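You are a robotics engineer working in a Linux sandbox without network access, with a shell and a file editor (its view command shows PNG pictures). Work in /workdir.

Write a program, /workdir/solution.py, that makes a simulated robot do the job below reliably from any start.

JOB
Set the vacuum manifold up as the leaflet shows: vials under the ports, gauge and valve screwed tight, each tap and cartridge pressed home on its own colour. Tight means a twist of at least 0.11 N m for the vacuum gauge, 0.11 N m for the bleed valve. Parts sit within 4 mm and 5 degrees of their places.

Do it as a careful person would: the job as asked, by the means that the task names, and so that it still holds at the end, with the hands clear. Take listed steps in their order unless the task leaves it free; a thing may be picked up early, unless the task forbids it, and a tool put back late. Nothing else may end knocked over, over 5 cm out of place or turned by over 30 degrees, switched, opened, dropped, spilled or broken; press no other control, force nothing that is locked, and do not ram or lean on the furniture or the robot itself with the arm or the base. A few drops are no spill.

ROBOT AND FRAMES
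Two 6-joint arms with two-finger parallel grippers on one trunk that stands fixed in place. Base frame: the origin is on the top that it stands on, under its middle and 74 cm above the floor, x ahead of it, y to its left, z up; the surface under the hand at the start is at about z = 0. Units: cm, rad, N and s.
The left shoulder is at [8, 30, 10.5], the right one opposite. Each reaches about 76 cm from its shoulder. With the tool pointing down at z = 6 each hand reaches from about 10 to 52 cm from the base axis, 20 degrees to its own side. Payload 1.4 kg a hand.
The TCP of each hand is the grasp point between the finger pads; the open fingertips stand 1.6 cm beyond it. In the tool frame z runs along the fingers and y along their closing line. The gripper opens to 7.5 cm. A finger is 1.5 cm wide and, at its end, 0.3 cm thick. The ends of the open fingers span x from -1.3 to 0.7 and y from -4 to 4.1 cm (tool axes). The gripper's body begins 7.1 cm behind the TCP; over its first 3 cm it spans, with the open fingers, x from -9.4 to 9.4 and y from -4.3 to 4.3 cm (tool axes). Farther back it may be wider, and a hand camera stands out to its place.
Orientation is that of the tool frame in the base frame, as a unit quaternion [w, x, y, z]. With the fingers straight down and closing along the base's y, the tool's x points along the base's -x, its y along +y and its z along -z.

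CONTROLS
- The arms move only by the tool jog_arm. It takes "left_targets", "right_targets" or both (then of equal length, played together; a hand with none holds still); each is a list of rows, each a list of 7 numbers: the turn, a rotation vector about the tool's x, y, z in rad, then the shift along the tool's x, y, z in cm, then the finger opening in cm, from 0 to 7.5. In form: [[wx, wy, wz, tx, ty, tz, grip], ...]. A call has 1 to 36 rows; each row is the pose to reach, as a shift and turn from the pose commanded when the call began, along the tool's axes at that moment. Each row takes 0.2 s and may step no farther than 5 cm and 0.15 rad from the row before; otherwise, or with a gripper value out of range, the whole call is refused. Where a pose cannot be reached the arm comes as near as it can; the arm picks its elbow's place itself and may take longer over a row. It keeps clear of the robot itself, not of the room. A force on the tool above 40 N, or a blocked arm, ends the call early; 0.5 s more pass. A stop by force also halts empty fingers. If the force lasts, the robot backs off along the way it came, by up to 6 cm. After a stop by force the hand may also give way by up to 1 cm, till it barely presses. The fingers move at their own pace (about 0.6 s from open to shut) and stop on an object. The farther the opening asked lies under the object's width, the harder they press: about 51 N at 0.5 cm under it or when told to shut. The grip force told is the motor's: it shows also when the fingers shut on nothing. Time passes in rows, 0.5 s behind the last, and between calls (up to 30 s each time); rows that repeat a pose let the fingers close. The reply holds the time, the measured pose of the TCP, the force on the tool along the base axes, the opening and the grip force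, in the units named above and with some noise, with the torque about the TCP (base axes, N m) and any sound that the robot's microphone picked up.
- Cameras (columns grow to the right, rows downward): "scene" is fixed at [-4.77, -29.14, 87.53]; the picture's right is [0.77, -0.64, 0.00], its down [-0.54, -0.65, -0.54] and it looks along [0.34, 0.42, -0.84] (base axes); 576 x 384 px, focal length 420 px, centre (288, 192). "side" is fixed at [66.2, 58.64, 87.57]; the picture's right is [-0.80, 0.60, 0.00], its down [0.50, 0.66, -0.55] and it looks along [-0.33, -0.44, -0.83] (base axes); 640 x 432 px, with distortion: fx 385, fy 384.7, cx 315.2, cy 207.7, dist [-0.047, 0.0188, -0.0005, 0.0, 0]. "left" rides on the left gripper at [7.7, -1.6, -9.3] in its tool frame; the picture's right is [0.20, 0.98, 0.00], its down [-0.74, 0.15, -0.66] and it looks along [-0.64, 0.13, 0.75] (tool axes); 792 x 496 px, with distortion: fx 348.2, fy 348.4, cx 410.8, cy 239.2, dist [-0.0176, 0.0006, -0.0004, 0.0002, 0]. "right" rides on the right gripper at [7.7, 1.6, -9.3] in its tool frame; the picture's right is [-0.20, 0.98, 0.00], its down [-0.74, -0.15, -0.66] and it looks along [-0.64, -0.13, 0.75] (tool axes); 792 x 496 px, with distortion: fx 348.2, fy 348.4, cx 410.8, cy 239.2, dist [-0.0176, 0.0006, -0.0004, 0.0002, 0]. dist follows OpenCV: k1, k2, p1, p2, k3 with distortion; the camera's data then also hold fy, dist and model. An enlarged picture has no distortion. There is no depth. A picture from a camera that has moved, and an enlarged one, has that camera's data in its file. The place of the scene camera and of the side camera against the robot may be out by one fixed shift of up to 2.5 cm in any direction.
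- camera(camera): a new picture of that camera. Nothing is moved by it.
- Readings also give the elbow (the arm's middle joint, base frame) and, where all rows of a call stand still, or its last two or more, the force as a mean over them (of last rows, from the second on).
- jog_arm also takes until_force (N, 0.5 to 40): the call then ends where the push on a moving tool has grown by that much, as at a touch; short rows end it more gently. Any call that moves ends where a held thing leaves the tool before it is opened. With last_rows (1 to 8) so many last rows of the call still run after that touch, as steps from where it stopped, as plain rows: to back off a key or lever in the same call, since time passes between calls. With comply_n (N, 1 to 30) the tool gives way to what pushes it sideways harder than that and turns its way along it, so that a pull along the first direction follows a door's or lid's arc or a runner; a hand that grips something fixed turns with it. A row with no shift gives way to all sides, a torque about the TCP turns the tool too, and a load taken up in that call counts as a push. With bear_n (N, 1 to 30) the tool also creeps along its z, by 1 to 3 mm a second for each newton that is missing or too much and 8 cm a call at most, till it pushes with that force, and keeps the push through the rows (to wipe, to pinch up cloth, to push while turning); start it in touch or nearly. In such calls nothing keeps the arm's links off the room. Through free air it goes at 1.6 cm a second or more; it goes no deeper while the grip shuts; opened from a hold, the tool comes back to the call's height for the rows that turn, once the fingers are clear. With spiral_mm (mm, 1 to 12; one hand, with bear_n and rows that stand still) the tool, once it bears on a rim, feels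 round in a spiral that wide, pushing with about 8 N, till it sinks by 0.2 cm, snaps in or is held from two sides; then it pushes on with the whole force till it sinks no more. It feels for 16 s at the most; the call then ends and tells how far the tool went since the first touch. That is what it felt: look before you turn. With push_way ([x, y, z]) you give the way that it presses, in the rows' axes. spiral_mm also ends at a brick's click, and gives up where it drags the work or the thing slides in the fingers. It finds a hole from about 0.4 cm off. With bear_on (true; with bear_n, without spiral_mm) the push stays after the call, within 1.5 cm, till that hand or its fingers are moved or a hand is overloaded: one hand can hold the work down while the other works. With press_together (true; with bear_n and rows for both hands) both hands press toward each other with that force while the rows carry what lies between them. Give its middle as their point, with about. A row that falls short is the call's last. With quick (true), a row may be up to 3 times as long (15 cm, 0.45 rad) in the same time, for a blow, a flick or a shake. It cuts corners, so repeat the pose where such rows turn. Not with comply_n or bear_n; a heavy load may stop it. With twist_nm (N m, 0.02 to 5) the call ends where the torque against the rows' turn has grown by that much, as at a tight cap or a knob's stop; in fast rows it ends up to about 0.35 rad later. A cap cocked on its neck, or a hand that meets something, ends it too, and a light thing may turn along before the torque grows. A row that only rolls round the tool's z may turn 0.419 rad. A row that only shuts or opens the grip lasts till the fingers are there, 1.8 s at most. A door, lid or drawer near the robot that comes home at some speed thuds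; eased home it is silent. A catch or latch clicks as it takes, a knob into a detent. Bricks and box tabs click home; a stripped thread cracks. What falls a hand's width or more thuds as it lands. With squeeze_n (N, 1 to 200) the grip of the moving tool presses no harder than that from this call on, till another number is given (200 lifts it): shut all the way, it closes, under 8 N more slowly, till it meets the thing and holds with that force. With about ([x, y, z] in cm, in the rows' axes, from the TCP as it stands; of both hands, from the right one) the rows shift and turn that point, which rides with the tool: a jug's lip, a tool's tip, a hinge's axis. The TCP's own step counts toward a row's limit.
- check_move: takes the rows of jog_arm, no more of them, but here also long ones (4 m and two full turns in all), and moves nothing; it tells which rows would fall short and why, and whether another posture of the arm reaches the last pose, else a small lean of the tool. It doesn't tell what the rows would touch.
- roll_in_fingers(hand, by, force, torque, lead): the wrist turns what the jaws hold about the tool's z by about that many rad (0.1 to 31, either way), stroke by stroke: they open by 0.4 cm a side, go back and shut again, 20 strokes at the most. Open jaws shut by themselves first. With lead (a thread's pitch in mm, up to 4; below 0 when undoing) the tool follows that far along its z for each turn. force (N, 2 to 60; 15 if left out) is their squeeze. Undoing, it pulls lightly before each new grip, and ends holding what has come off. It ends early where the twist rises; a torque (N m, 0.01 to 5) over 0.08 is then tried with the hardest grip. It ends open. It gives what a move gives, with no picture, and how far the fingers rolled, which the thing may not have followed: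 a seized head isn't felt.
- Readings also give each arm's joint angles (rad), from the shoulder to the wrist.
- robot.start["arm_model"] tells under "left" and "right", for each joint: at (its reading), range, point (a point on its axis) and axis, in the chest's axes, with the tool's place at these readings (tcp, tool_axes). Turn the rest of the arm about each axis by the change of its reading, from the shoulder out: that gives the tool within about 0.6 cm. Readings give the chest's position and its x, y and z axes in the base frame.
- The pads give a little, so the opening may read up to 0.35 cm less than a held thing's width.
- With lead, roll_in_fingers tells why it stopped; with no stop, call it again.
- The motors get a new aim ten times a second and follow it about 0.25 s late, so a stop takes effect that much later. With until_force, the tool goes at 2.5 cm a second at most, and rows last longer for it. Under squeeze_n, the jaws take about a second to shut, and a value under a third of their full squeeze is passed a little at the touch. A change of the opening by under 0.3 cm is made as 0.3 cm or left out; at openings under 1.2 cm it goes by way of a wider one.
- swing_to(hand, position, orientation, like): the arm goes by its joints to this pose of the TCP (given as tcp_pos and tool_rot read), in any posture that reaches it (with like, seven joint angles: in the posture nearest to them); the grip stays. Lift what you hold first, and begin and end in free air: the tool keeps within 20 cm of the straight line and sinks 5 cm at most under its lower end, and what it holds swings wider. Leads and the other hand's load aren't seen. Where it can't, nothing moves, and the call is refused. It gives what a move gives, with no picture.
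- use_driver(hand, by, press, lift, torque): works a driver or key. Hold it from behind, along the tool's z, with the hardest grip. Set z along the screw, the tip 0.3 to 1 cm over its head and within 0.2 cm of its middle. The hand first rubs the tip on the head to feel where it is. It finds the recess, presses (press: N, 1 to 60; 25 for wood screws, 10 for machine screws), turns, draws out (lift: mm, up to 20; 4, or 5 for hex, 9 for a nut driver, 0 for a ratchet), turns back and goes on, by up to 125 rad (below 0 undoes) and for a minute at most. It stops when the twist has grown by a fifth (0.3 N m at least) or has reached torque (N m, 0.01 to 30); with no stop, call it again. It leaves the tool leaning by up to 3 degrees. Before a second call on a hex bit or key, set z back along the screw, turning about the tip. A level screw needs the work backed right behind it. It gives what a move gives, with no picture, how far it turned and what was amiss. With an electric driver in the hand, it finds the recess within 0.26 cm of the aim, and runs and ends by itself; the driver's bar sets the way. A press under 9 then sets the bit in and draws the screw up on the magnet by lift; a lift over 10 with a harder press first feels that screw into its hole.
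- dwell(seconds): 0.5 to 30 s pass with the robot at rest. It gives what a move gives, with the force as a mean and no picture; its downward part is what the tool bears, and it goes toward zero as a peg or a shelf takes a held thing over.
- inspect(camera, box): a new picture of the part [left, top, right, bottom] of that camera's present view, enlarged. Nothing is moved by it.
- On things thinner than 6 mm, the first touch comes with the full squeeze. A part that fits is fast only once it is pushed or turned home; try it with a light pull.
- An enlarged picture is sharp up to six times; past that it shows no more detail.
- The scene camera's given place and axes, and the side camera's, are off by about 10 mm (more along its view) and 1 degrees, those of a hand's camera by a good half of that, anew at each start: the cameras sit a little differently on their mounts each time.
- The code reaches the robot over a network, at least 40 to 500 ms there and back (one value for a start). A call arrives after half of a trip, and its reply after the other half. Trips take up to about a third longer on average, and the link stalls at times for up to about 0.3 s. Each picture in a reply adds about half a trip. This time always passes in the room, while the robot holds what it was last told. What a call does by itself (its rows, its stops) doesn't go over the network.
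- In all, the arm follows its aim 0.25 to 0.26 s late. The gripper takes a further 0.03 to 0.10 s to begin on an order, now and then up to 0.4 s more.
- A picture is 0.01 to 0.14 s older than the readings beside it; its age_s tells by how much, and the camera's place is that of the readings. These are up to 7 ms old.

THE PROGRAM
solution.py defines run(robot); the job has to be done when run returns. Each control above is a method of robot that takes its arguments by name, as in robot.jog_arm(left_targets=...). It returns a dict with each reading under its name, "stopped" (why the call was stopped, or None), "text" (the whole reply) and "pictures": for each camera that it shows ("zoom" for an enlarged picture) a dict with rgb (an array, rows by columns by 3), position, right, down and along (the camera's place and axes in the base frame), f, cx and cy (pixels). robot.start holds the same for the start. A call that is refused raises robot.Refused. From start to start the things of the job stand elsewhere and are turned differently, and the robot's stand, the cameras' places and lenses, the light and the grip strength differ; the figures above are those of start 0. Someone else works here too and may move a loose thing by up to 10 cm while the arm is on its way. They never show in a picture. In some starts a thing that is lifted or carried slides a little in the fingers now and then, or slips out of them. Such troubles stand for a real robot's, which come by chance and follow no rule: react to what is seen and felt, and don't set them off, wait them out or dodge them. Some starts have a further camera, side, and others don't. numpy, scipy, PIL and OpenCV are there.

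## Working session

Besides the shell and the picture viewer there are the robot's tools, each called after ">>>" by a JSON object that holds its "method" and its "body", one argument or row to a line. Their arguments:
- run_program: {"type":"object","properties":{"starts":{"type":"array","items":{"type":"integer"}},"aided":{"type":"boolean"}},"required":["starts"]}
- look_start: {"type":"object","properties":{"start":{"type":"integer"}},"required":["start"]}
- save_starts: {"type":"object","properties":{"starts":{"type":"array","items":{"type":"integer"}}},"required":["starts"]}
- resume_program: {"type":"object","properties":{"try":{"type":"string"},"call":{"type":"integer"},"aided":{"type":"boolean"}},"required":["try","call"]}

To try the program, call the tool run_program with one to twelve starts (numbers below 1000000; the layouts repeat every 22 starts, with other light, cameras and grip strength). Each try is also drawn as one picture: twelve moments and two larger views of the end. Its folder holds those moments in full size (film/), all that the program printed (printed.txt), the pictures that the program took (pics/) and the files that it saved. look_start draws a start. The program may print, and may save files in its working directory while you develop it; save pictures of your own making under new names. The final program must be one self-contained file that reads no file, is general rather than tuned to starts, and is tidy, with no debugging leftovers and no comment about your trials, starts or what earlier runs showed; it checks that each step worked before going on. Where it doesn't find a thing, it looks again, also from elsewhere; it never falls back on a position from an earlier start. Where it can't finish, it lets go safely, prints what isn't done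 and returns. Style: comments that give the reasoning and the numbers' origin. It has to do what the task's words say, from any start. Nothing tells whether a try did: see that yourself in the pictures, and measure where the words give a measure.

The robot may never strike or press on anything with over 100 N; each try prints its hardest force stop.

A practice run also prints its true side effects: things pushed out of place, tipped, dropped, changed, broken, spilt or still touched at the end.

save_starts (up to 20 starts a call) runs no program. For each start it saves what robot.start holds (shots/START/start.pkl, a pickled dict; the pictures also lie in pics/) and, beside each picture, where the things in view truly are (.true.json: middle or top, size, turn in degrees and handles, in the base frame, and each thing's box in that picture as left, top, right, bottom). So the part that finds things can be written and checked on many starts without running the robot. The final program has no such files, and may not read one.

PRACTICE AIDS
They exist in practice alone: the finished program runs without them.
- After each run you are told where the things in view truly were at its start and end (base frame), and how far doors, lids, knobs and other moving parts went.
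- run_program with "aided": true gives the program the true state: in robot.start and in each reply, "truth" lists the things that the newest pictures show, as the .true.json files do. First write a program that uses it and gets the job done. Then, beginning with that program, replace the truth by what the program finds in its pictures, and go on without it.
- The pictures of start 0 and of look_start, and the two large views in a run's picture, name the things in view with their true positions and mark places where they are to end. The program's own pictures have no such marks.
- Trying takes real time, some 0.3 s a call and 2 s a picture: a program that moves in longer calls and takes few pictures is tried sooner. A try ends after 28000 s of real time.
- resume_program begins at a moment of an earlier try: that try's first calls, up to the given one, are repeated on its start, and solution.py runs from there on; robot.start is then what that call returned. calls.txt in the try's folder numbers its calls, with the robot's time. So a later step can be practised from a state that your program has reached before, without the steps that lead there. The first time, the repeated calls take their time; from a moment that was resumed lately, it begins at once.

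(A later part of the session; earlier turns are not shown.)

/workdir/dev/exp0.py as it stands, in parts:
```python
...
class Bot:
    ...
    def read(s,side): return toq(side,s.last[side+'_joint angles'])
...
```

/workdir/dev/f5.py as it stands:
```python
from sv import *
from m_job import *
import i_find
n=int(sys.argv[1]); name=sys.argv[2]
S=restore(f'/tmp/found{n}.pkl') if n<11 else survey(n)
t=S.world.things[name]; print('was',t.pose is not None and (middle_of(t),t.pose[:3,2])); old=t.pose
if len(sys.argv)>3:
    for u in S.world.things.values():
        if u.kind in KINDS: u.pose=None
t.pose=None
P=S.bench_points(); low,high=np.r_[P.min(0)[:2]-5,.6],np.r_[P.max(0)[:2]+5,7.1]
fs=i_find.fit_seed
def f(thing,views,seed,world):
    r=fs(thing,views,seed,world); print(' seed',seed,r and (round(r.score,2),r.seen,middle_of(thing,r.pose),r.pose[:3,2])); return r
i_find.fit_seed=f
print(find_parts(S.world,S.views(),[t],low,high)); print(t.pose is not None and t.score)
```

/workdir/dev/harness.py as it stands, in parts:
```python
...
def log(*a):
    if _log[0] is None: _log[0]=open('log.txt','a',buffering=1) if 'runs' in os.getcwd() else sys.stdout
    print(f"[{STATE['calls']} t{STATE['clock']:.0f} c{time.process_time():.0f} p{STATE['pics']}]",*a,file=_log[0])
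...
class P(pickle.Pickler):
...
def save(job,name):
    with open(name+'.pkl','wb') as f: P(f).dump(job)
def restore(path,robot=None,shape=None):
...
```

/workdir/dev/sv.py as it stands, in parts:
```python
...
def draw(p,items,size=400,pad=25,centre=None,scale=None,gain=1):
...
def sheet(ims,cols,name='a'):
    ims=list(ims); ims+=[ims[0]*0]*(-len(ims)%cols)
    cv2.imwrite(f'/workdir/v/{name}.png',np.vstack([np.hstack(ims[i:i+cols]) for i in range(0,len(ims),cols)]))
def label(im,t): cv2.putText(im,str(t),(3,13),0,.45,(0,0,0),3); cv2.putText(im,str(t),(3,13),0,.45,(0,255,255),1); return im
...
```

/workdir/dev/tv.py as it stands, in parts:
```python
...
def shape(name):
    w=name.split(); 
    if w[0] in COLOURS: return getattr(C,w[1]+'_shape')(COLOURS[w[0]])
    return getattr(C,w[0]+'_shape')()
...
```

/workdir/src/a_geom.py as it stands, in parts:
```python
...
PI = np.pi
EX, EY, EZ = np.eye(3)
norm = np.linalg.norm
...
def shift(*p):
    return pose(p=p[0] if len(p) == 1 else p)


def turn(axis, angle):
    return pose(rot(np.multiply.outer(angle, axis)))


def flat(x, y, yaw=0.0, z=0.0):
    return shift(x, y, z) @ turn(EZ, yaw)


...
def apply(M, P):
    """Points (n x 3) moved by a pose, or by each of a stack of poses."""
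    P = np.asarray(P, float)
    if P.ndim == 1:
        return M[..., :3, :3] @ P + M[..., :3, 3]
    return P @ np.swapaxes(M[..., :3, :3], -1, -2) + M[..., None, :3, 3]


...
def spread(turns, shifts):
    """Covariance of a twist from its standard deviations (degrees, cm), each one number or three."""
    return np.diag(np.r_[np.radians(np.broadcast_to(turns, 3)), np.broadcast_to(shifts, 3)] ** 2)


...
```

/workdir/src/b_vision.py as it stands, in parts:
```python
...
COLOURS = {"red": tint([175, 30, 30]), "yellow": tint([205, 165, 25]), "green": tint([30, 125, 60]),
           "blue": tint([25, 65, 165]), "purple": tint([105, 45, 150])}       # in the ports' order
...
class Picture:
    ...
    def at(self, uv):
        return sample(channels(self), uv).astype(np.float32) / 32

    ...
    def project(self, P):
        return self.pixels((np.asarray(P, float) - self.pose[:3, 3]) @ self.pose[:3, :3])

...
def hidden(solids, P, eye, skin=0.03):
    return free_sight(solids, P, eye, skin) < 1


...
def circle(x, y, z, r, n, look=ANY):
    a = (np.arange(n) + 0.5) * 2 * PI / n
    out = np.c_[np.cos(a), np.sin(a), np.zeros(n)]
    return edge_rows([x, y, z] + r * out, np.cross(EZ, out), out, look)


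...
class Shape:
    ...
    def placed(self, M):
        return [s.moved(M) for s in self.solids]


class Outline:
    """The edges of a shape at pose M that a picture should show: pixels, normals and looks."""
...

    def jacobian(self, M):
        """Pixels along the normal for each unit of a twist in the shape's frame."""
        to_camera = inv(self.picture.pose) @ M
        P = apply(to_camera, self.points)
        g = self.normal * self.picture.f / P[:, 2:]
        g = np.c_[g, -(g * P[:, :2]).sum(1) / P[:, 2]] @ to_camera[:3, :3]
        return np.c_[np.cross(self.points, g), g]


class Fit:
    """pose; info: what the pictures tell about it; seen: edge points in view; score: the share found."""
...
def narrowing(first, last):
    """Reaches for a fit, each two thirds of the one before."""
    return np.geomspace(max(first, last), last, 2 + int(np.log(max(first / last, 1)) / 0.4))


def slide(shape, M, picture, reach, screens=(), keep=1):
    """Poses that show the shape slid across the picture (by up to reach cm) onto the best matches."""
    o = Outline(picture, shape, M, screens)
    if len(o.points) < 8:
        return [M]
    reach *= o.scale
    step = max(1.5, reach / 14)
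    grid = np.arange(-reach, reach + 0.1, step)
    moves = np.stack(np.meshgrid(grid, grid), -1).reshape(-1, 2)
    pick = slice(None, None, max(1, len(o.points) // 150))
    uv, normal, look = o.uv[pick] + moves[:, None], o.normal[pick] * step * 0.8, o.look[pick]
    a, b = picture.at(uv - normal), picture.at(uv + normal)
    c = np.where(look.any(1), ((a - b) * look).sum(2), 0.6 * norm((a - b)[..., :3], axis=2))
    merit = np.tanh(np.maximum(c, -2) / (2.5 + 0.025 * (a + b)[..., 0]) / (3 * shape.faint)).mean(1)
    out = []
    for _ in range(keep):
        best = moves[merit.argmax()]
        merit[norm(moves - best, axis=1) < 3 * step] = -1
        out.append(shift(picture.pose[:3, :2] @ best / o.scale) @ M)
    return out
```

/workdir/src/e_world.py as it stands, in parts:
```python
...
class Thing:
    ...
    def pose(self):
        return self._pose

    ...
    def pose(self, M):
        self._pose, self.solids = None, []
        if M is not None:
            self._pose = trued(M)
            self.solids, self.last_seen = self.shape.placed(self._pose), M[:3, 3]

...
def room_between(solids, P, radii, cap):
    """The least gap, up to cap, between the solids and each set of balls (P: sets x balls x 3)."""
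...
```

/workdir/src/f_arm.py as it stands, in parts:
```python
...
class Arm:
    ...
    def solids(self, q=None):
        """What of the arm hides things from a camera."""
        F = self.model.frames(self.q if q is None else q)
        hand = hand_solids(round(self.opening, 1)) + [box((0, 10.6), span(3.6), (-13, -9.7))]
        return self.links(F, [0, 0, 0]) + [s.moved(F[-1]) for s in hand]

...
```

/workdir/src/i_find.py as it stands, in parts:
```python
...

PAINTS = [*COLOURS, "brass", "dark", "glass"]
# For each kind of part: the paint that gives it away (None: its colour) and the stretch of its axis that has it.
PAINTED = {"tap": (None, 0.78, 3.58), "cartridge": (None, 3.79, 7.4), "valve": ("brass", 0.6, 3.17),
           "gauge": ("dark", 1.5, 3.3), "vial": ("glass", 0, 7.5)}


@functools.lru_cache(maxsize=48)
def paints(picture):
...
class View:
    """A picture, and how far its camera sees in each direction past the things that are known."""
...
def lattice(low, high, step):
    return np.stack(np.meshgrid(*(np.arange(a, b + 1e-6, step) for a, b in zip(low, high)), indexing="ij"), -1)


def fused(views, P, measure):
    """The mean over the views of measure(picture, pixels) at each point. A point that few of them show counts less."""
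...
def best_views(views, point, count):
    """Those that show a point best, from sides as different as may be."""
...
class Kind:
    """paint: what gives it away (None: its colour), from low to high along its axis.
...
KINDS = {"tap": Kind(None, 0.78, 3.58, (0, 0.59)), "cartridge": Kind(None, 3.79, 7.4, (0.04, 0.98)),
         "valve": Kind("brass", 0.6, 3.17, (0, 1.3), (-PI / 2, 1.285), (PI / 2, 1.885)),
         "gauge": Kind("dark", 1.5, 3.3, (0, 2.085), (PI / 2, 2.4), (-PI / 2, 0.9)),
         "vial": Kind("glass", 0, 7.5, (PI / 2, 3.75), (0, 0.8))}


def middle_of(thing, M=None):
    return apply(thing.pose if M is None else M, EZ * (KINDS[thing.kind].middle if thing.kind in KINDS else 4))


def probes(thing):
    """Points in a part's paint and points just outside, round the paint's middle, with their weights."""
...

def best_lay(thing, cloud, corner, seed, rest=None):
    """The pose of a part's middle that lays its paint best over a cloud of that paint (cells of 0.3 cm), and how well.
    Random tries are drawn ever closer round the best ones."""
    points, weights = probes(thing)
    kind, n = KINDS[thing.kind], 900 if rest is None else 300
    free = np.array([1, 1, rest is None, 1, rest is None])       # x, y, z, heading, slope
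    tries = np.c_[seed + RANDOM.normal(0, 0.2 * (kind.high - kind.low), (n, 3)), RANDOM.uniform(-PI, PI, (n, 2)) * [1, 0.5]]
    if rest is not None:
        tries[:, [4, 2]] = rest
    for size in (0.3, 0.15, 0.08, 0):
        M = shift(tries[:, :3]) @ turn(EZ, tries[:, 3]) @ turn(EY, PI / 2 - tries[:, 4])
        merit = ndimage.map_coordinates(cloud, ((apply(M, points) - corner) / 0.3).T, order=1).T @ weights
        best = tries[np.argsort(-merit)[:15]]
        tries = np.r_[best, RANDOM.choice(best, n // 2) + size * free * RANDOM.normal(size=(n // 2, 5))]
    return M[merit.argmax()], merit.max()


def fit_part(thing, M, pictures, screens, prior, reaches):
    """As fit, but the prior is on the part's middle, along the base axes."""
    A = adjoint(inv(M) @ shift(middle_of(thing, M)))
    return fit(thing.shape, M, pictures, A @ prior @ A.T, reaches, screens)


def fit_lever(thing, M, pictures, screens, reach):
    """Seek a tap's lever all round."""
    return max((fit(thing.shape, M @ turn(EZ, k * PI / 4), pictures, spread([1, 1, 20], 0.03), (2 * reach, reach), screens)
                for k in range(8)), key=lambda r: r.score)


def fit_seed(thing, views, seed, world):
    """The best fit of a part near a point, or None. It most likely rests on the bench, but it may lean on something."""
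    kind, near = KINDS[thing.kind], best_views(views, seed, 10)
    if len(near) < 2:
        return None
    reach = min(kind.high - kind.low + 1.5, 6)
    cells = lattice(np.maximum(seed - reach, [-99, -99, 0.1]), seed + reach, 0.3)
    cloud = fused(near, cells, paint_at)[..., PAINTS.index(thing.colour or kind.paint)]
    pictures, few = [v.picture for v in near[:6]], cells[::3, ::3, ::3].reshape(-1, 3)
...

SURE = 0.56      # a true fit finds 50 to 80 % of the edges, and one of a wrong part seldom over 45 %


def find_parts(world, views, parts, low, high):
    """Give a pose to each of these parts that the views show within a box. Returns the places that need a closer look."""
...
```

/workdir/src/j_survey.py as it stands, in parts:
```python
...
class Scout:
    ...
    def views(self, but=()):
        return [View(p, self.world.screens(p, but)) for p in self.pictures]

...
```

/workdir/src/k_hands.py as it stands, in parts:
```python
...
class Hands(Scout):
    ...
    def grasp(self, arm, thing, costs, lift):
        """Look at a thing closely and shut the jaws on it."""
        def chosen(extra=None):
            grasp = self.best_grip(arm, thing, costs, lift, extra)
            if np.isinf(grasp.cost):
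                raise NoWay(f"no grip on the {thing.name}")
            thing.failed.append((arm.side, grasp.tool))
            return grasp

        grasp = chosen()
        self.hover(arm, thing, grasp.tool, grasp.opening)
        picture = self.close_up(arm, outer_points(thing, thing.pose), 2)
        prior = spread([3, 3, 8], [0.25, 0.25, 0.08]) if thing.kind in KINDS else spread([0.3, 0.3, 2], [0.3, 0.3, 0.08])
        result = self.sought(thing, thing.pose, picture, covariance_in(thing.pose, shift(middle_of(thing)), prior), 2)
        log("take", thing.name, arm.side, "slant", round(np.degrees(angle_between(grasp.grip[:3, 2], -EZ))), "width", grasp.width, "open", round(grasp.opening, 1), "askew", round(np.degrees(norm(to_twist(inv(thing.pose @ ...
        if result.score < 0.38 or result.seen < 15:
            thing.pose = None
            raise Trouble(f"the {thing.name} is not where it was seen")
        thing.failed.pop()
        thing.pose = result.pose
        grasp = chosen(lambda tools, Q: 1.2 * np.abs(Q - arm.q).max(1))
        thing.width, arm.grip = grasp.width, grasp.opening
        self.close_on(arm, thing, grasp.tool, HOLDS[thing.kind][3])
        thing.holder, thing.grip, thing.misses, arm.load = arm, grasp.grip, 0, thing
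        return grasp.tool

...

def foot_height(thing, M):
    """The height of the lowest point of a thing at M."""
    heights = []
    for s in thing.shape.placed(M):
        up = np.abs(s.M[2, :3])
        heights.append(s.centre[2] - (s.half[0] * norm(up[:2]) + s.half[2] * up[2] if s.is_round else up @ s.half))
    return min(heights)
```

```bash
cd /workdir/dev; cat > g1.py <<'E'
from sv import *
from m_job import *
S=restore('/tmp/found0.pkl'); H=S.holders.pose; print(H[:3,3])
c=apply(H,[4.5,0,2]); V=best_views(S.views(),c,4)
ims=[]
for v in V:
    p=v.picture; uv=p.project(c[None])[0]; sc=norm(c-p.pose[:3,3])/p.f*450/30
    ims.append(draw(p,[],450,centre=uv,scale=sc))
sheet(ims,2)
E
python g1.py
```

```text
[40.08 -7.42 -0.  ]
```

View /workdir/v/a.png

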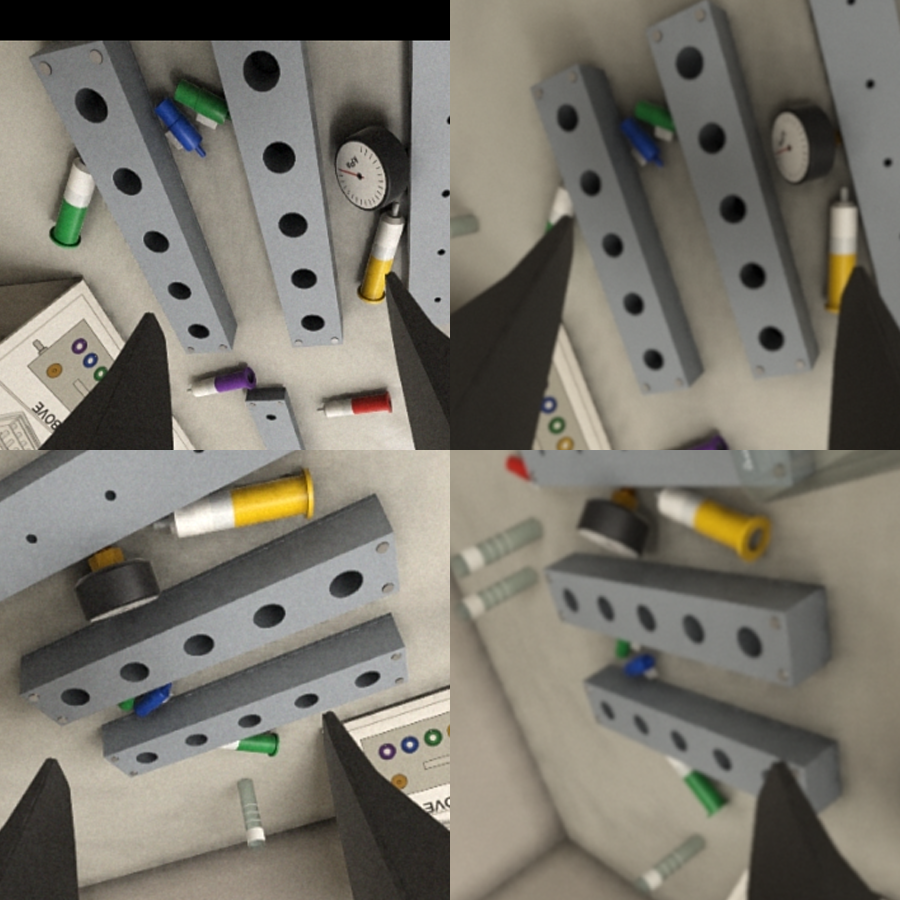

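```bash
cd /workdir; python - <<'E'
p='src/b_vision.py'; s=open(p).read()
a=s.index("    pick = slice(None, None, max(1, len(o.points) // 150))"); b=s.index("    out = []\n    for _ in range(keep)")
s=s[:a]+"    merit = o.support(moves, step, 150)\n"+s[b:]
s=s.replace("    out = []\n    for _ in range(keep)","    out = []\n    for _ in range(keep)")
s=s.replace('''    def jacobian(self, M):
        """Pixels along''','''    def support(self, moves, slack, count):
        """How well the picture shows about count of the edges, give or take slack, after each of these moves (px)."""
        pick = slice(None, None, max(1, len(self.points) // count))
        uv, normal, look = self.uv[pick] + moves[:, None], self.normal[pick] * slack * 0.8, self.look[pick]
        a, b = self.picture.at(uv - normal), self.picture.at(uv + normal)
        c = np.where(look.any(1), ((a - b) * look).sum(2), 0.6 * norm((a - b)[..., :3], axis=2))
        return np.tanh(np.maximum(c, -2) / (2.5 + 0.025 * (a + b)[..., 0]) / (3 * self.faint)).mean(1)

    def jacobian(self, M):
        """Pixels along''')
open(p,'w').write(s)

p='src/i_find.py'; s=open(p).read()
a=s.index("PAINTS = ["); b=s.index("@functools.lru_cache(maxsize=48)")
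s=s[:a]+'PAINTS = [*COLOURS, "brass", "dark", "glass"]\n\n\n'+s[b:]
s=s.replace('''"valve": Kind("brass", 0.6, 3.17, (0, 1.3), (-PI / 2, 1.285), (PI / 2, 1.885)),''','''"valve": Kind("brass", 0.6, 3.17, (0, 1.3), (0.54, 1.33), (-PI / 2, 1.285), (PI / 2, 1.885)),''')
s=s.replace('''(0, 2.085), (PI / 2, 2.4), (-PI / 2, 0.9)),''','''(0, 2.085), (0.78, 1.99), (PI / 2, 2.4), (-PI / 2, 0.9)),''')
a=s.index("def fit_seed("); b=s.index("SURE = 0.56")
s=s[:a]+'''def foot_height(thing, M):
    """The height of the lowest point of a thing at M."""
    heights = []
    for s in thing.shape.placed(M):
        up = np.abs(s.M[2, :3])
        heights.append(s.centre[2] - (s.half[0] * norm(up[:2]) + s.half[2] * up[2] if s.is_round else up @ s.half))
    return min(heights)


def swept(thing, point, headings, slopes, pictures, screens):
    """Of the poses with these headings and slopes that touch the bench near a point, the two whose edges show best."""
    moves, found = lattice([-2.25, -2.25, 0], [2.25, 2.25, 0], 0.25).reshape(-1, 3), []
    for heading, slope in itertools.product(headings, slopes):
        M = flat(*point[:2], heading) @ turn(EY, PI / 2 - slope) @ shift(0, 0, -KINDS[thing.kind].middle)
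        M = shift(0, 0, -foot_height(thing, M)) @ M
        middle, merit, count = middle_of(thing, M), np.zeros(len(moves)), 40
        for o in (Outline(p, thing.shape, M, screens(p)) for p in pictures[:4]):
            if len(o.points) > 8:
                shifts = o.picture.project(middle + moves) - o.picture.project(middle[None])
                merit, count = merit + len(o.points) * o.support(shifts, max(0.18 * o.scale, 1.5), 30), count + len(o.points)
        found.append((merit.max() / count, shift(moves[merit.argmax()]) @ M))
    return [M for _, M in sorted(found, key=lambda f: -f[0])[:2]]


def fit_seed(thing, views, seed, world):
    """The best fit of a part near a point, or None. It most likely rests on the bench, but it may lean on something."""
    kind, near = KINDS[thing.kind], best_views(views, seed, 10)
    if len(near) < 2:
        return None
    reach = min(kind.high - kind.low + 1.5, 6)
    cells = lattice(np.maximum(seed - reach, [-99, -99, 0.1]), seed + reach, 0.3)
    cloud = fused(near, cells, paint_at)[..., PAINTS.index(thing.colour or kind.paint)]
    pictures, few = [v.picture for v in near[:6]], cells[::3, ::3, ::3].reshape(-1, 3)
    screens = {p: [s for s in world.screens(p) if hidden([s], few, p.pose[:3, 3], -0.5).any()] for p in pictures}.get

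    def judged(guesses, rests):
        prior = spread([2, 2, 15], [0.4, 0.4, 0.15]) if rests else spread(12, 0.4)
        result = max((fit_part(thing, G, pictures, screens, prior, narrowing(0.6, 0.14)) for G in guesses), key=lambda r: r.score)
        if thing.kind == "tap" and result.score > 0.3:
            result = fit_lever(thing, result.pose, pictures, screens, 0.14)
        result.score -= 10 / max(result.seen, 10)
        if not rests:       # it cannot float
            balls = apply(result.pose, thing.balls[:, :3])
            result.score -= 0.08 if room_between(world.solids(), balls[None], thing.balls[:, 3], 1)[0] < 0.4 else 0.3
        return result

    best = Fit(None, None, 0, -1)
    for rest in [*kind.rests, None]:
        if thing.kind in BOSSES and rest is not None:
            # The knob and the dial are about as high as wide, so their clouds tell little about their axes.
            guesses = swept(thing, seed, np.arange(1 if abs(rest[0]) > 1 else 14) * PI / 7, rest[:1], pictures, screens)
        else:
            M, merit = best_lay(thing, cloud, cells[0, 0, 0], seed, rest)
            ends = [M, M @ turn(EX, PI) if rest is None else shift(M[:3, 3]) @ turn(EZ, PI) @ pose(M[:3, :3])]
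            guesses = [G @ shift(0, 0, -kind.middle) for G in ends if merit > 0.12]
        if guesses:
            best = max(best, judged(guesses, rest is not None), key=lambda r: r.score)
        if best.score > 0.75:
            break
    if 0.25 < best.score < SURE and thing.kind not in BOSSES:       # a part of it fits: it may lean, with one end down
        headings = np.arctan2(best.pose[1, 2], best.pose[0, 2]) + np.add.outer([0, PI], [-0.2, 0, 0.2]).ravel()
        guesses = swept(thing, middle_of(thing, best.pose), headings, [-0.9, -0.6, -0.3, 0.3, 0.6, 0.9], pictures, screens)
        best = max(best, judged(guesses, False), key=lambda r: r.score)
    return None if best.pose is None else best


'''+s[b:]
s=s.replace('''SURE = 0.56      # a true fit finds 50 to 80 % of the edges, and one of a wrong part seldom over 45 %


''','')
s=s.replace('''def middle_of(thing, M=None):''','''SURE = 0.56     # a true fit finds 50 to 80 % of the edges, and one of a wrong part seldom over 45 %


def middle_of(thing, M=None):''').replace('''(0, 0.8))}


SURE''','''(0, 0.8))}
SURE''')
open(p,'w').write(s)
p='src/k_hands.py'; s=open(p).read()
s=s[:s.index("\n\ndef foot_height")]
open(p,'w').write(s)
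E
cd dev; python f5.py 5 gauge all; python f5.py 0 gauge;  python f5.py 5 "vial 5"
```

```text
was (array([52.91, 15.92,  2.1 ]), array([ 0.99,  0.15, -0.  ]))
 seed [54.4  16.55  0.6 ] (np.float64(0.79), 354, array([52.9 , 15.95,  2.09]), array([ 0.98,  0.18, -0.  ]))
[]
0.788135593220339
was False
 seed [71.2  -5.82  6.9 ] (np.float64(0.07), 423, array([73.51, -7.13,  2.42]), array([ 0., -0.,  1.]))
 seed [ 34.8  -10.72   0.6 ] (np.float64(0.55), 651, array([35.3 , -9.68,  1.93]), array([ 0.69, -0.06,  0.72]))
 seed [13.8  10.98  6.9 ] (np.float64(0.05), 334, array([12.32, 11.53,  2.11]), array([-0.67,  0.23,  0.7 ]))
 seed [33.4  38.28  0.6 ] (np.float64(0.26), 193, array([35.83, 39.29,  0.85]), array([ 0.,  0., -1.]))
 seed [10.3  21.48  6.9 ] (np.float64(0.2), 206, array([ 9.46, 20.4 ,  2.12]), array([ 0.38, -0.93, -0.  ]))
 seed [22.9  37.58  0.6 ] (np.float64(0.24), 235, array([25.03, 39.09,  2.1 ]), array([-0.67, -0.22,  0.7 ]))
 seed [11.   17.28  3.4 ] (np.float64(0.12), 300, array([ 9.42, 19.69,  2.14]), array([ 0.21,  0.98, -0.  ]))
 seed [46.7  11.68  0.6 ] (np.float64(0.16), 342, array([46.61, 13.88,  0.89]), array([-0., -0., -1.]))
[array([35.3 , -9.68,  1.93])]
0.5483870967741936
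was (array([ 44.52, -20.24,   2.66]), array([ 0.82, -0.11,  0.56]))
 seed [ 43.2  -19.85   0.6 ] (np.float64(0.41), 786, array([ 44.55, -20.26,   2.77]), array([ 0.79, -0.12,  0.61]))
 seed [ 32.7  -33.85   6.9 ] (np.float64(0.75), 944, array([ 32.07, -33.12,   3.79]), array([ 0.  , -0.01,  1.  ]))
 seed [29.2  18.65  0.6 ] (np.float64(0.19), 833, array([29.49, 18.71,  0.9 ]), array([ 0.88,  0.48, -0.02]))
 seed [12.4   8.15  6.9 ] (np.float64(0.27), 390, array([12.17,  7.93,  3.74]), array([0.01, 0.  , 1.  ]))
 seed [18.   -0.95  0.6 ] (np.float64(0.23), 878, array([17.24, -0.65,  3.71]), array([-0.06,  0.03,  1.  ]))
[array([ 44.55, -20.26,   2.77])]
0.4072773536895674
```

```bash
cd /workdir/dev; python - <<'E'
s=open('f4.py').read()
s+='''    for t in S.parts:
        if t.pose is None and t.kind!='vial' and old[t.name][0] is not None: t.pose=old[t.name][0]
    save(S,f'/tmp/new{n}')
'''
open('f4.py','w').write(s)
E
(python f4.py 0 1 2 3 4 5 > /tmp/f4a.txt 2>&1 &); python f4.py 6 7 8 9 10 12 2>&1 | tail -20; sleep 8; cat /tmp/f4a.txt
```

```text
6 41s {'tap': 0.7, 'cartridge': 0.65, 'valve': 0.65, 'gauge': 0.57, 'vial': 0.69} ['vial 5: 0.62 was 0.62 d 15.3 90deg', 'valve: NEW 0.65 [42.15 -4.86  1.2 ]', 'yellow tap: NEW 0.61 [ 14.88 -35.47   0.48]', 'purple tap: NEW 0.74 [ 55.73 -41.16   0.69]', 'yellow cartridge: 0.41 was 0.63 d 0.7 1deg']
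7 32s {'tap': 0.72, 'cartridge': 0.7, 'valve': 0.78, 'gauge': 0.62, 'vial': 0.61} ['vial 4: 0.56 was 0.56 d 0.0 0deg', 'vial 5: 0.44 was 0.44 d 0.1 0deg']
8 44s {'tap': 0.67, 'cartridge': 0.63, 'valve': 0.75, 'gauge': 0.58, 'vial': 0.63} ['vial 5: 0.51 was 0.51 d 0.0 0deg', 'yellow tap: 0.55 was 0.60 d 0.0 1deg', 'yellow cartridge: NEW 0.63 [ 54.63 -11.53   0.87]']
9 33s {'tap': 0.7, 'cartridge': 0.6, 'valve': 0.77, 'gauge': 0.69, 'vial': 0.61} ['vial 5: 0.47 was 0.48 d 0.0 0deg', 'purple cartridge: 0.48 was 0.49 d 0.1 4deg']
10 39s {'tap': 0.72, 'cartridge': 0.61, 'valve': 0.62, 'gauge': 0.6, 'vial': 0.66} ['yellow cartridge: 0.52 was 0.61 d 0.1 0deg']
12 32s {'tap': 0.68, 'cartridge': 0.67, 'valve': 0.62, 'gauge': 0.62, 'vial': 0.54} ['vial 3: 0.56 was 0.55 d 0.0 0deg', 'vial 4: 0.53 was 0.63 d 0.1 0deg', 'vial 5: 0.43 was 0.56 d 18.7 2deg']
0 40s {'tap': 0.67, 'cartridge': 0.65, 'valve': 0.71, 'gauge': 0.55, 'vial': 0.69} ['gauge: NEW 0.55 [35.3  -9.68  1.93]', 'yellow tap: 0.47 was 0.53 d 0.1 2deg']
1 29s {'tap': 0.73, 'cartridge': 0.7, 'valve': 0.7, 'gauge': 0.71, 'vial': 0.62} ['vial 5: 0.48 was 0.42 d 0.1 1deg', 'blue tap: NONE (was 0.49)', 'yellow cartridge: 0.75 was 0.55 d 0.8 1deg']
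2 36s {'tap': 0.66, 'cartridge': 0.63, 'valve': 0.67, 'gauge': 0.7, 'vial': 0.61} ['vial 5: 0.54 was 0.53 d 0.0 0deg', 'red cartridge: 0.54 was 0.51 d 0.0 1deg']
3 43s {'tap': 0.67, 'cartridge': 0.65, 'valve': 0.58, 'gauge': 0.55, 'vial': 0.65} ['gauge: 0.55 was 0.56 d 0.0 0deg', 'red cartridge: 0.53 was 0.55 d 0.2 1deg', 'blue cartridge: NONE (was 0.54)']
4 40s {'tap': 0.62, 'cartridge': 0.72, 'valve': 0.66, 'gauge': 0.52, 'vial': 0.66} ['gauge: 0.52 was 0.50 d 0.0 0deg', 'yellow tap: 0.55 was 0.62 d 0.1 6deg', 'green tap: 0.47 was 0.58 d 0.3 1deg']
5 25s {'tap': 0.83, 'cartridge': 0.77, 'valve': 0.74, 'gauge': 0.79, 'vial': 0.76} ['vial 5: NONE (was 0.42)']
```

```bash
cd /workdir/dev; python f5.py 1 "blue tap" all | cut -c1-150 | sed 's/np.float64//g;s/array//g'; python f5.py 3 "blue cartridge" all | sed 's/np.float64//g;s/array//g';  python f5.py 6 "yellow cartridge" all | sed 's/np.float64//g;s/array//g'; python f5.py 4 "green tap" all | sed 's/np.float64//g;s/array//g'
```

```text
was (([14.39, 15.37,  0.33]), ([ 0.86,  0.52, -0.01]))
 seed [53.7   5.95  1.3 ] ((0.58), 338, ([54.15,  6.47,  0.62]), ([-0.99, -0.12,  0.01]))
 seed [14.5  15.05  0.6 ] ((0.61), 444, ([14.51, 15.46,  0.4 ]), ([ 0.84,  0.54, -0.  ]))
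[]
0.6081081081081081
was (([ 37.13, -66.41,   0.97]), ([ 0.68, -0.74,  0.  ]))
 seed [ 37.6  -66.77   1.3 ] ((0.56), 719, ([ 37.11, -66.41,   0.99]), ([ 0.68, -0.74,  0.01]))
 seed [ 19.4  -59.07   0.6 ] ((0.13), 421, ([ 19.14, -58.46,   1.13]), ([-0.4 ,  0.92,  0.02]))
 seed [ 15.9  -56.97   6.2 ] ((0.0), 314, ([ 15.9 , -57.29,   6.09]), ([ 0.47, -0.3 , -0.83]))
 seed [14.5  10.93  6.9 ] ((0.03), 184, ([13.7 , 11.33,  8.79]), ([-0.01, -0.73, -0.68]))
 seed [ 20.8  -53.47   6.9 ] ((0.08), 351, ([ 20.95, -53.5 ,   6.86]), ([-0.29, -0.5 , -0.82]))
[([ 37.11, -66.41,   0.99])]
0.5591098748261474
was (([ 45.43, -39.33,   0.97]), ([-0.12, -0.99,  0.03]))
 seed [ 45.3  -40.02   0.6 ] ((0.65), 772, ([ 45.36, -39.32,   1.02]), ([-0.13, -0.99,  0.04]))
[]
0.6463730569948186
was (([  9.23, -15.4 ,   0.51]), ([0.31, 0.95, 0.  ]))
 seed [53.   16.82  0.6 ] ((0.36), 468, ([52.97, 16.47,  1.08]), ([-0.98,  0.18,  0.12]))
 seed [  9.6  -15.38   0.6 ] ((0.72), 130, ([  9.18, -15.46,   0.38]), ([ 0.3 ,  0.95, -0.  ]))
[]
0.7153846153846153
```

```bash
cd /workdir; python - <<'E'
p='src/i_find.py'; s=open(p).read()
a=s.index("    if 0.25 < best.score < SURE and"); b=s.index("    return None if best.pose is None else best")
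s=s[:a]+'''    # Where only a part of it fits, the cloud may have misled. It may also lean on something, with one end down.
    for slopes, enough in (([kind.rests[0, 0]], 0.68), ([-0.9, -0.6, -0.3, 0.3, 0.6, 0.9], SURE)):
        if 0.22 < best.score < enough and thing.kind not in BOSSES:
            headings = np.arctan2(best.pose[1, 2], best.pose[0, 2]) + np.add.outer([0, PI], [-0.2, 0, 0.2]).ravel()
            guesses = swept(thing, middle_of(thing, best.pose), headings, slopes, pictures, screens)
            best = max(best, judged(guesses, len(slopes) == 1), key=lambda r: r.score)
'''+s[b:]
s=s.replace('''turn(EY, PI / 2 - slope) @ shift(0, 0, -KINDS[thing.kind].middle)
        M = shift(0, 0, -foot_height''','''turn(EY, PI / 2 - slope) @ flat(0, 0, PI / 2, -KINDS[thing.kind].middle)
        M = shift(0, 0, -foot_height''')
open(p,'w').write(s)
E
cd dev; (python f4.py 0 1 2 3 4 5 > /tmp/f4a.txt 2>&1 &); python f4.py 6 7 8 9 10 12 2>&1 | tail -20; sleep 8; cat /tmp/f4a.txt
```

```text
6 39s {'tap': 0.69, 'cartridge': 0.69, 'valve': 0.65, 'gauge': 0.58, 'vial': 0.7} ['vial 4: 0.65 was 0.62 d 14.4 90deg', 'valve: NEW 0.65 [42.15 -4.86  1.21]', 'yellow tap: NEW 0.62 [ 14.88 -35.49   0.48]', 'purple tap: NEW 0.74 [ 55.73 -41.16   0.7 ]']
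7 39s {'tap': 0.72, 'cartridge': 0.7, 'valve': 0.79, 'gauge': 0.62, 'vial': 0.62} ['vial 5: 0.44 was 0.44 d 0.1 0deg']
8 50s {'tap': 0.68, 'cartridge': 0.63, 'valve': 0.74, 'gauge': 0.58, 'vial': 0.64} ['vial 5: 0.51 was 0.51 d 0.0 0deg', 'yellow tap: 0.56 was 0.60 d 0.0 1deg', 'yellow cartridge: NEW 0.63 [ 54.65 -11.54   0.86]', 'green cartridge: 0.56 was 0.45 d 0.2 1deg', 'blue cartridge: NONE (was 0.62)', 'purple cartridge: 0.68 was 0.58 d 2.5 169deg']
9 39s {'tap': 0.7, 'cartridge': 0.62, 'valve': 0.76, 'gauge': 0.69, 'vial': 0.62} ['vial 5: 0.47 was 0.48 d 0.0 0deg', 'purple cartridge: 0.55 was 0.49 d 0.0 1deg']
10 42s {'tap': 0.71, 'cartridge': 0.62, 'valve': 0.6, 'gauge': 0.6, 'vial': 0.66} []
12 46s {'tap': 0.69, 'cartridge': 0.67, 'valve': 0.65, 'gauge': 0.6, 'vial': 0.58} ['vial 4: 0.53 was 0.63 d 0.1 0deg', 'vial 5: 0.43 was 0.56 d 18.9 0deg']
0 42s {'tap': 0.67, 'cartridge': 0.66, 'valve': 0.72, 'gauge': 0.55, 'vial': 0.69} ['gauge: NEW 0.55 [35.29 -9.68  1.93]', 'yellow tap: 0.50 was 0.53 d 0.1 4deg']
1 34s {'tap': 0.73, 'cartridge': 0.72, 'valve': 0.7, 'gauge': 0.71, 'vial': 0.63} ['vial 4: 0.57 was 0.60 d 18.2 123deg', 'vial 5: 0.56 was 0.60 d 0.0 0deg', 'blue tap: NONE (was 0.49)', 'yellow cartridge: 0.74 was 0.55 d 0.8 1deg']
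2 43s {'tap': 0.66, 'cartridge': 0.63, 'valve': 0.67, 'gauge': 0.7, 'vial': 0.61} ['vial 5: 0.52 was 0.53 d 0.0 0deg', 'red cartridge: 0.54 was 0.51 d 0.0 1deg', 'green cartridge: 0.56 was 0.50 d 0.0 1deg']
3 49s {'tap': 0.68, 'cartridge': 0.64, 'valve': 0.59, 'gauge': 0.55, 'vial': 0.64} ['gauge: 0.55 was 0.56 d 0.0 0deg']
4 43s {'tap': 0.69, 'cartridge': 0.72, 'valve': 0.65, 'gauge': 0.52, 'vial': 0.66} ['vial 5: 0.56 was 0.53 d 0.1 1deg', 'gauge: 0.52 was 0.50 d 0.0 0deg', 'blue tap: 0.56 was 0.45 d 0.0 1deg']
5 28s {'tap': 0.83, 'cartridge': 0.78, 'valve': 0.74, 'gauge': 0.79, 'vial': 0.69} ['vial 5: 0.42 was 0.42 d 0.1 3deg']
```

```bash
cd /workdir/dev; rm -f ../v/*.png; cat > g1.py <<'E'
from sv import *
from m_job import *
ims=[]
def show(path,name,n=2):
    S=restore(path); t=S.world.things[name]; c=middle_of(t); V=best_views(S.views([t]),c,n)
    for v in V:
        p=v.picture; uv=p.project(c[None])[0]; sc=norm(c-p.pose[:3,3])/p.f*240/14
        ims.append(label(draw(p,[(t.shape,t.pose)],240,centre=uv,scale=sc),f'{path[5:]} {name}'))
show('/tmp/new8.pkl','purple cartridge'); show('/tmp/found8.pkl','purple cartridge'); show('/tmp/found8.pkl','blue cartridge'); show('/tmp/new1.pkl','vial 4')
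show('/tmp/new12.pkl','vial 5'); show('/tmp/new6.pkl','vial 4')
sheet(ims,4)
E
python g1.py
```

```text
(no output)
```

View /workdir/v/a.png

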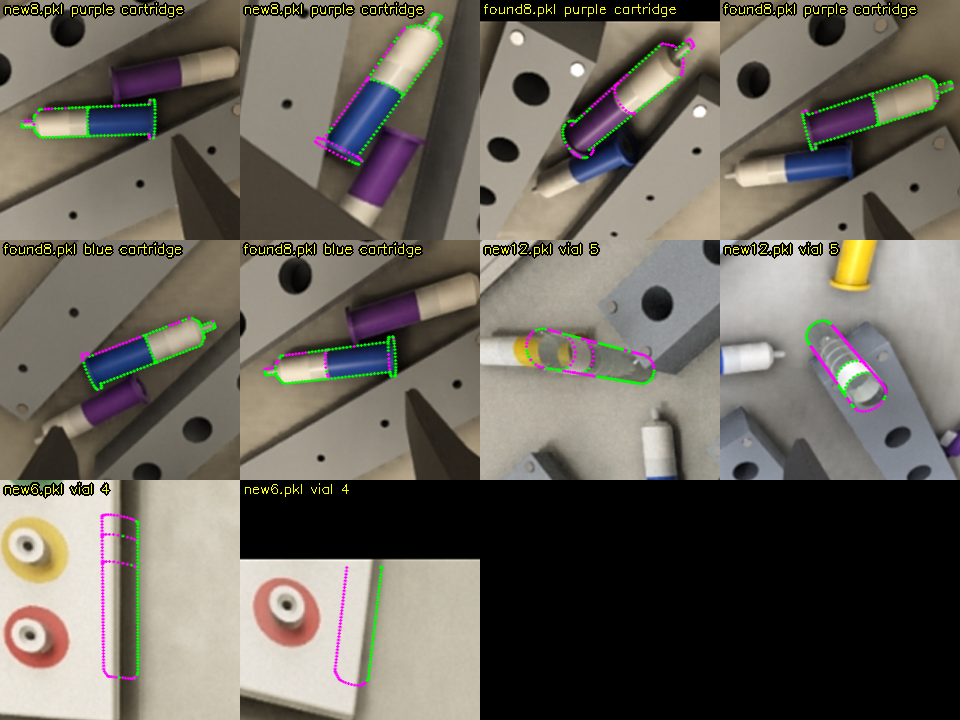

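```bash
cd /workdir/dev; sed -n '/^def colour_share/,/^def ring_spots/p' ../src/h_eyes.py; grep -n "COLOURS = " -A3 ../src/*.py; cat > g2.py <<'E'
from sv import *
from m_job import *
for n in (0,1,2,3,4,5,6,7,8,9,10,12):
    S=restore(f'/tmp/new{n}.pkl'); parts=[t for t in S.world.things.values() if t.kind in KINDS]; V=S.views(parts); out=[]
    for t in parts:
        if t.pose is None: continue
        kind=KINDS[t.kind]; P,w=probes(t); P=apply(t.pose,P+EZ*kind.middle); near=best_views(V,middle_of(t),10)
        c=fused(near,P[None],paint_at)[0]; i=c[w>0].mean(0); o=c[w<0].mean(0); k=PAINTS.index(t.colour or kind.paint)
        if t.colour: 
            r=np.delete(i[:5],k).max()
            if i[k]<.3 or r>.3*i[k]: out.append(f'{t.name} {i[k]:.2f}/{r:.2f}')
        else: out.append(f'{t.name[0]}{t.name[-1]} {i[k]:.2f}-{o[k]:.2f}')
    print(n,' | '.join(out),flush=True)
E
python g2.py
```

```text
def colour_share(image, colour):
    """From 0 to 1: how surely each pixel is of this colour, by its hue and its saturation."""
    along = image[..., 1] * colour[1] + image[..., 2] * colour[2]
    across = np.abs(image[..., 1] * colour[2] - image[..., 2] * colour[1])
    return np.clip((along - 2 * across) / (image[..., 0] + 12) / 0.3 - 0.5, 0, 1)


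def ring_spots(picture):
../src/b_vision.py:19:COLOURS = {"red": tint([175, 30, 30]), "yellow": tint([205, 165, 25]), "green": tint([30, 125, 60]),
../src/b_vision.py-20-           "blue": tint([25, 65, 165]), "purple": tint([105, 45, 150])}       # in the ports' order
../src/b_vision.py-21-BRASS = tint([170, 115, 20])
../src/b_vision.py-22-
0 v1 0.59-0.14 | v2 0.71-0.29 | v3 0.51-0.15 | v4 0.56-0.22 | v5 0.78-0.30 | ge 0.41-0.40 | ve 0.89-0.36Traceback (most recent call last):
  File "/workdir/dev/g2.py", line 8, in <module>
    c=fused(near,P[None],paint_at)[0]; i=c[w>0].mean(0); o=c[w<0].mean(0); k=PAINTS.index(t.colour or kind.paint)
      ~~~~~^^^^^^^^^^^^^^^^^^^^^^^
  File "/workdir/src/i_find.py", line 53, in fused
    return (total / weights).reshape(P.shape[:-1] + (-1,))
           ^^^^^^^^^^^^^^^^^^^^^^^^^
AttributeError: 'float' object has no attribute 'reshape'
```

```bash
cd /workdir/dev; sed -i 's/        c=fused(near/        if not near: out.append(f"{t.name} UNSEEN {middle_of(t)} {t.score:.2f}"); continue\n        c=fused(near/' g2.py; python g2.py
```

```text
0 v1 0.59-0.14 | v2 0.71-0.29 | v3 0.51-0.15 | v4 0.56-0.22 | v5 0.78-0.30 | ge 0.41-0.40 | ve 0.89-0.36
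1 v1 0.49-0.16 | v2 0.58-0.19 | v3 0.65-0.23 | vial 4 UNSEEN [59.19 22.73  2.68] 0.57 | v5 0.72-0.20 | ge 0.12-0.14 | ve 0.64-0.24
2 v1 0.70-0.18 | v2 0.65-0.37 | v3 0.73-0.25 | v4 0.76-0.24 | v5 0.56-0.24 | ge 0.27-0.28 | ve 0.87-0.33
3 v1 0.66-0.21 | v2 0.69-0.23 | v3 0.78-0.27 | v4 0.70-0.22 | v5 0.46-0.16 | ge 0.23-0.19 | ve 0.72-0.28
4 v1 0.82-0.32 | v2 0.49-0.16 | v3 0.50-0.18 | v4 0.67-0.23 | v5 0.54-0.18 | ge 0.23-0.19 | ve 0.86-0.26
5 v1 0.47-0.14 | v2 0.71-0.22 | v3 0.73-0.28 | v4 0.64-0.22 | v5 0.77-0.28 | ge 0.70-0.38 | ve 0.86-0.33
6 v1 0.76-0.32 | v2 0.70-0.28 | v3 0.69-0.35 | v4 0.30-0.13 | v5 0.66-0.18 | ge 0.22-0.17 | ve 0.75-0.31
7 v1 0.66-0.21 | v2 0.68-0.24 | v3 0.64-0.17 | v4 0.72-0.20 | v5 0.71-0.19 | ge 0.31-0.21 | ve 0.79-0.33
8 v1 0.83-0.29 | v2 0.54-0.17 | v3 0.62-0.21 | v4 0.74-0.24 | v5 0.56-0.23 | ge 0.26-0.25 | ve 0.61-0.23 | purple cartridge 0.00/0.90
9 v1 0.58-0.20 | v2 0.73-0.25 | v3 0.79-0.25 | v4 0.71-0.19 | v5 0.55-0.24 | ge 0.15-0.13 | ve 0.89-0.30
10 v1 0.64-0.16 | v2 0.49-0.15 | v3 0.78-0.24 | v4 0.66-0.16 | v5 0.64-0.21 | ge 0.22-0.14 | ve 0.64-0.23
12 v1 0.62-0.23 | v2 0.74-0.21 | v3 0.71-0.21 | v4 0.71-0.24 | v5 0.54-0.22 | ge 0.17-0.16 | ve 0.92-0.41
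```

```bash
cd /workdir; python - <<'E'
p='src/i_find.py'; s=open(p).read()
s=s.replace('''def best_lay(''','''def paint_on(thing, M, views):
    """How much of its own paint these views show where a part at M would have it: 0.5 to 0.9 if it is there."""
    kind = KINDS[thing.kind]
    P = apply(M, np.vstack([circle(0, 0, z, 0.3, 4)[:, :3] for z in np.linspace(kind.low + 0.5, kind.high - 0.5, 7)]))
    return fused(views, P[None], paint_at)[..., PAINTS.index(thing.colour or kind.paint)].mean()


def best_lay(''')
s=s.replace('''        result.score -= 10 / max(result.seen, 10)
''','''        result.score -= 10 / max(result.seen, 10)
        if thing.kind != "gauge":       # edges alone do not tell blue from purple, or a vial from a plate's rim
            result.score -= 3 * max(0.4 - paint_on(thing, result.pose, near), 0)
''')
open(p,'w').write(s)
p='src/k_hands.py'; s=open(p).read()
s=s.replace('''        if result.score < 0.38 or result.seen < 15:
''','''        wrong = thing.colour and paint_on(thing, result.pose, [View(picture, picture.robot)]) < 0.08
        log("   paint", thing.colour and round(paint_on(thing, result.pose, [View(picture, picture.robot)]), 2))  #dev
        if result.score < 0.38 or result.seen < 15 or wrong:
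''')
open(p,'w').write(s)
E
cd dev; (python f4.py 0 1 2 3 4 5 > /tmp/f4a.txt 2>&1 &); python f4.py 6 7 8 9 10 12 2>&1 | tail -20; sleep 8; cat /tmp/f4a.txt
```

```text
6 39s {'tap': 0.69, 'cartridge': 0.69, 'valve': 0.65, 'gauge': 0.58, 'vial': 0.67} ['vial 5: 0.51 was 0.51 d 0.0 0deg', 'valve: NEW 0.65 [42.15 -4.86  1.21]', 'yellow tap: NEW 0.62 [ 14.88 -35.49   0.48]', 'purple tap: NEW 0.74 [ 55.73 -41.16   0.7 ]']
7 37s {'tap': 0.72, 'cartridge': 0.7, 'valve': 0.79, 'gauge': 0.62, 'vial': 0.62} ['vial 5: 0.44 was 0.44 d 0.1 0deg']
8 46s {'tap': 0.68, 'cartridge': 0.63, 'valve': 0.74, 'gauge': 0.58, 'vial': 0.64} ['vial 5: 0.51 was 0.51 d 0.0 0deg', 'yellow tap: 0.56 was 0.60 d 0.1 1deg', 'yellow cartridge: NEW 0.64 [ 54.66 -11.54   0.85]']
9 39s {'tap': 0.7, 'cartridge': 0.62, 'valve': 0.76, 'gauge': 0.69, 'vial': 0.62} ['vial 5: 0.48 was 0.48 d 0.0 0deg', 'purple cartridge: 0.54 was 0.49 d 0.0 1deg']
10 45s {'tap': 0.73, 'cartridge': 0.64, 'valve': 0.6, 'gauge': 0.6, 'vial': 0.69} []
12 47s {'tap': 0.68, 'cartridge': 0.67, 'valve': 0.65, 'gauge': 0.6, 'vial': 0.54} ['vial 3: 0.56 was 0.55 d 0.0 0deg', 'vial 4: 0.53 was 0.63 d 0.1 0deg', 'vial 5: 0.43 was 0.56 d 18.9 0deg']
0 40s {'tap': 0.67, 'cartridge': 0.66, 'valve': 0.72, 'gauge': 0.55, 'vial': 0.69} ['gauge: NEW 0.55 [35.29 -9.68  1.93]', 'yellow tap: 0.50 was 0.53 d 0.1 4deg']
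1 35s {'tap': 0.73, 'cartridge': 0.72, 'valve': 0.7, 'gauge': 0.71, 'vial': 0.62} ['vial 4: 0.56 was 0.60 d 0.0 0deg', 'vial 5: 0.49 was 0.42 d 0.1 1deg', 'blue tap: NONE (was 0.49)', 'yellow cartridge: 0.74 was 0.55 d 0.8 1deg']
2 41s {'tap': 0.66, 'cartridge': 0.63, 'valve': 0.67, 'gauge': 0.7, 'vial': 0.61} ['vial 5: 0.52 was 0.53 d 0.0 0deg', 'red cartridge: 0.54 was 0.51 d 0.0 1deg', 'green cartridge: 0.56 was 0.50 d 0.0 1deg']
3 46s {'tap': 0.68, 'cartridge': 0.64, 'valve': 0.59, 'gauge': 0.55, 'vial': 0.64} ['gauge: 0.55 was 0.56 d 0.0 0deg']
4 44s {'tap': 0.69, 'cartridge': 0.72, 'valve': 0.65, 'gauge': 0.52, 'vial': 0.66} ['vial 5: 0.56 was 0.53 d 0.1 1deg', 'gauge: 0.52 was 0.50 d 0.0 0deg', 'blue tap: 0.56 was 0.45 d 0.0 1deg']
5 29s {'tap': 0.83, 'cartridge': 0.78, 'valve': 0.74, 'gauge': 0.79, 'vial': 0.69} ['vial 5: 0.42 was 0.42 d 0.1 3deg']
```

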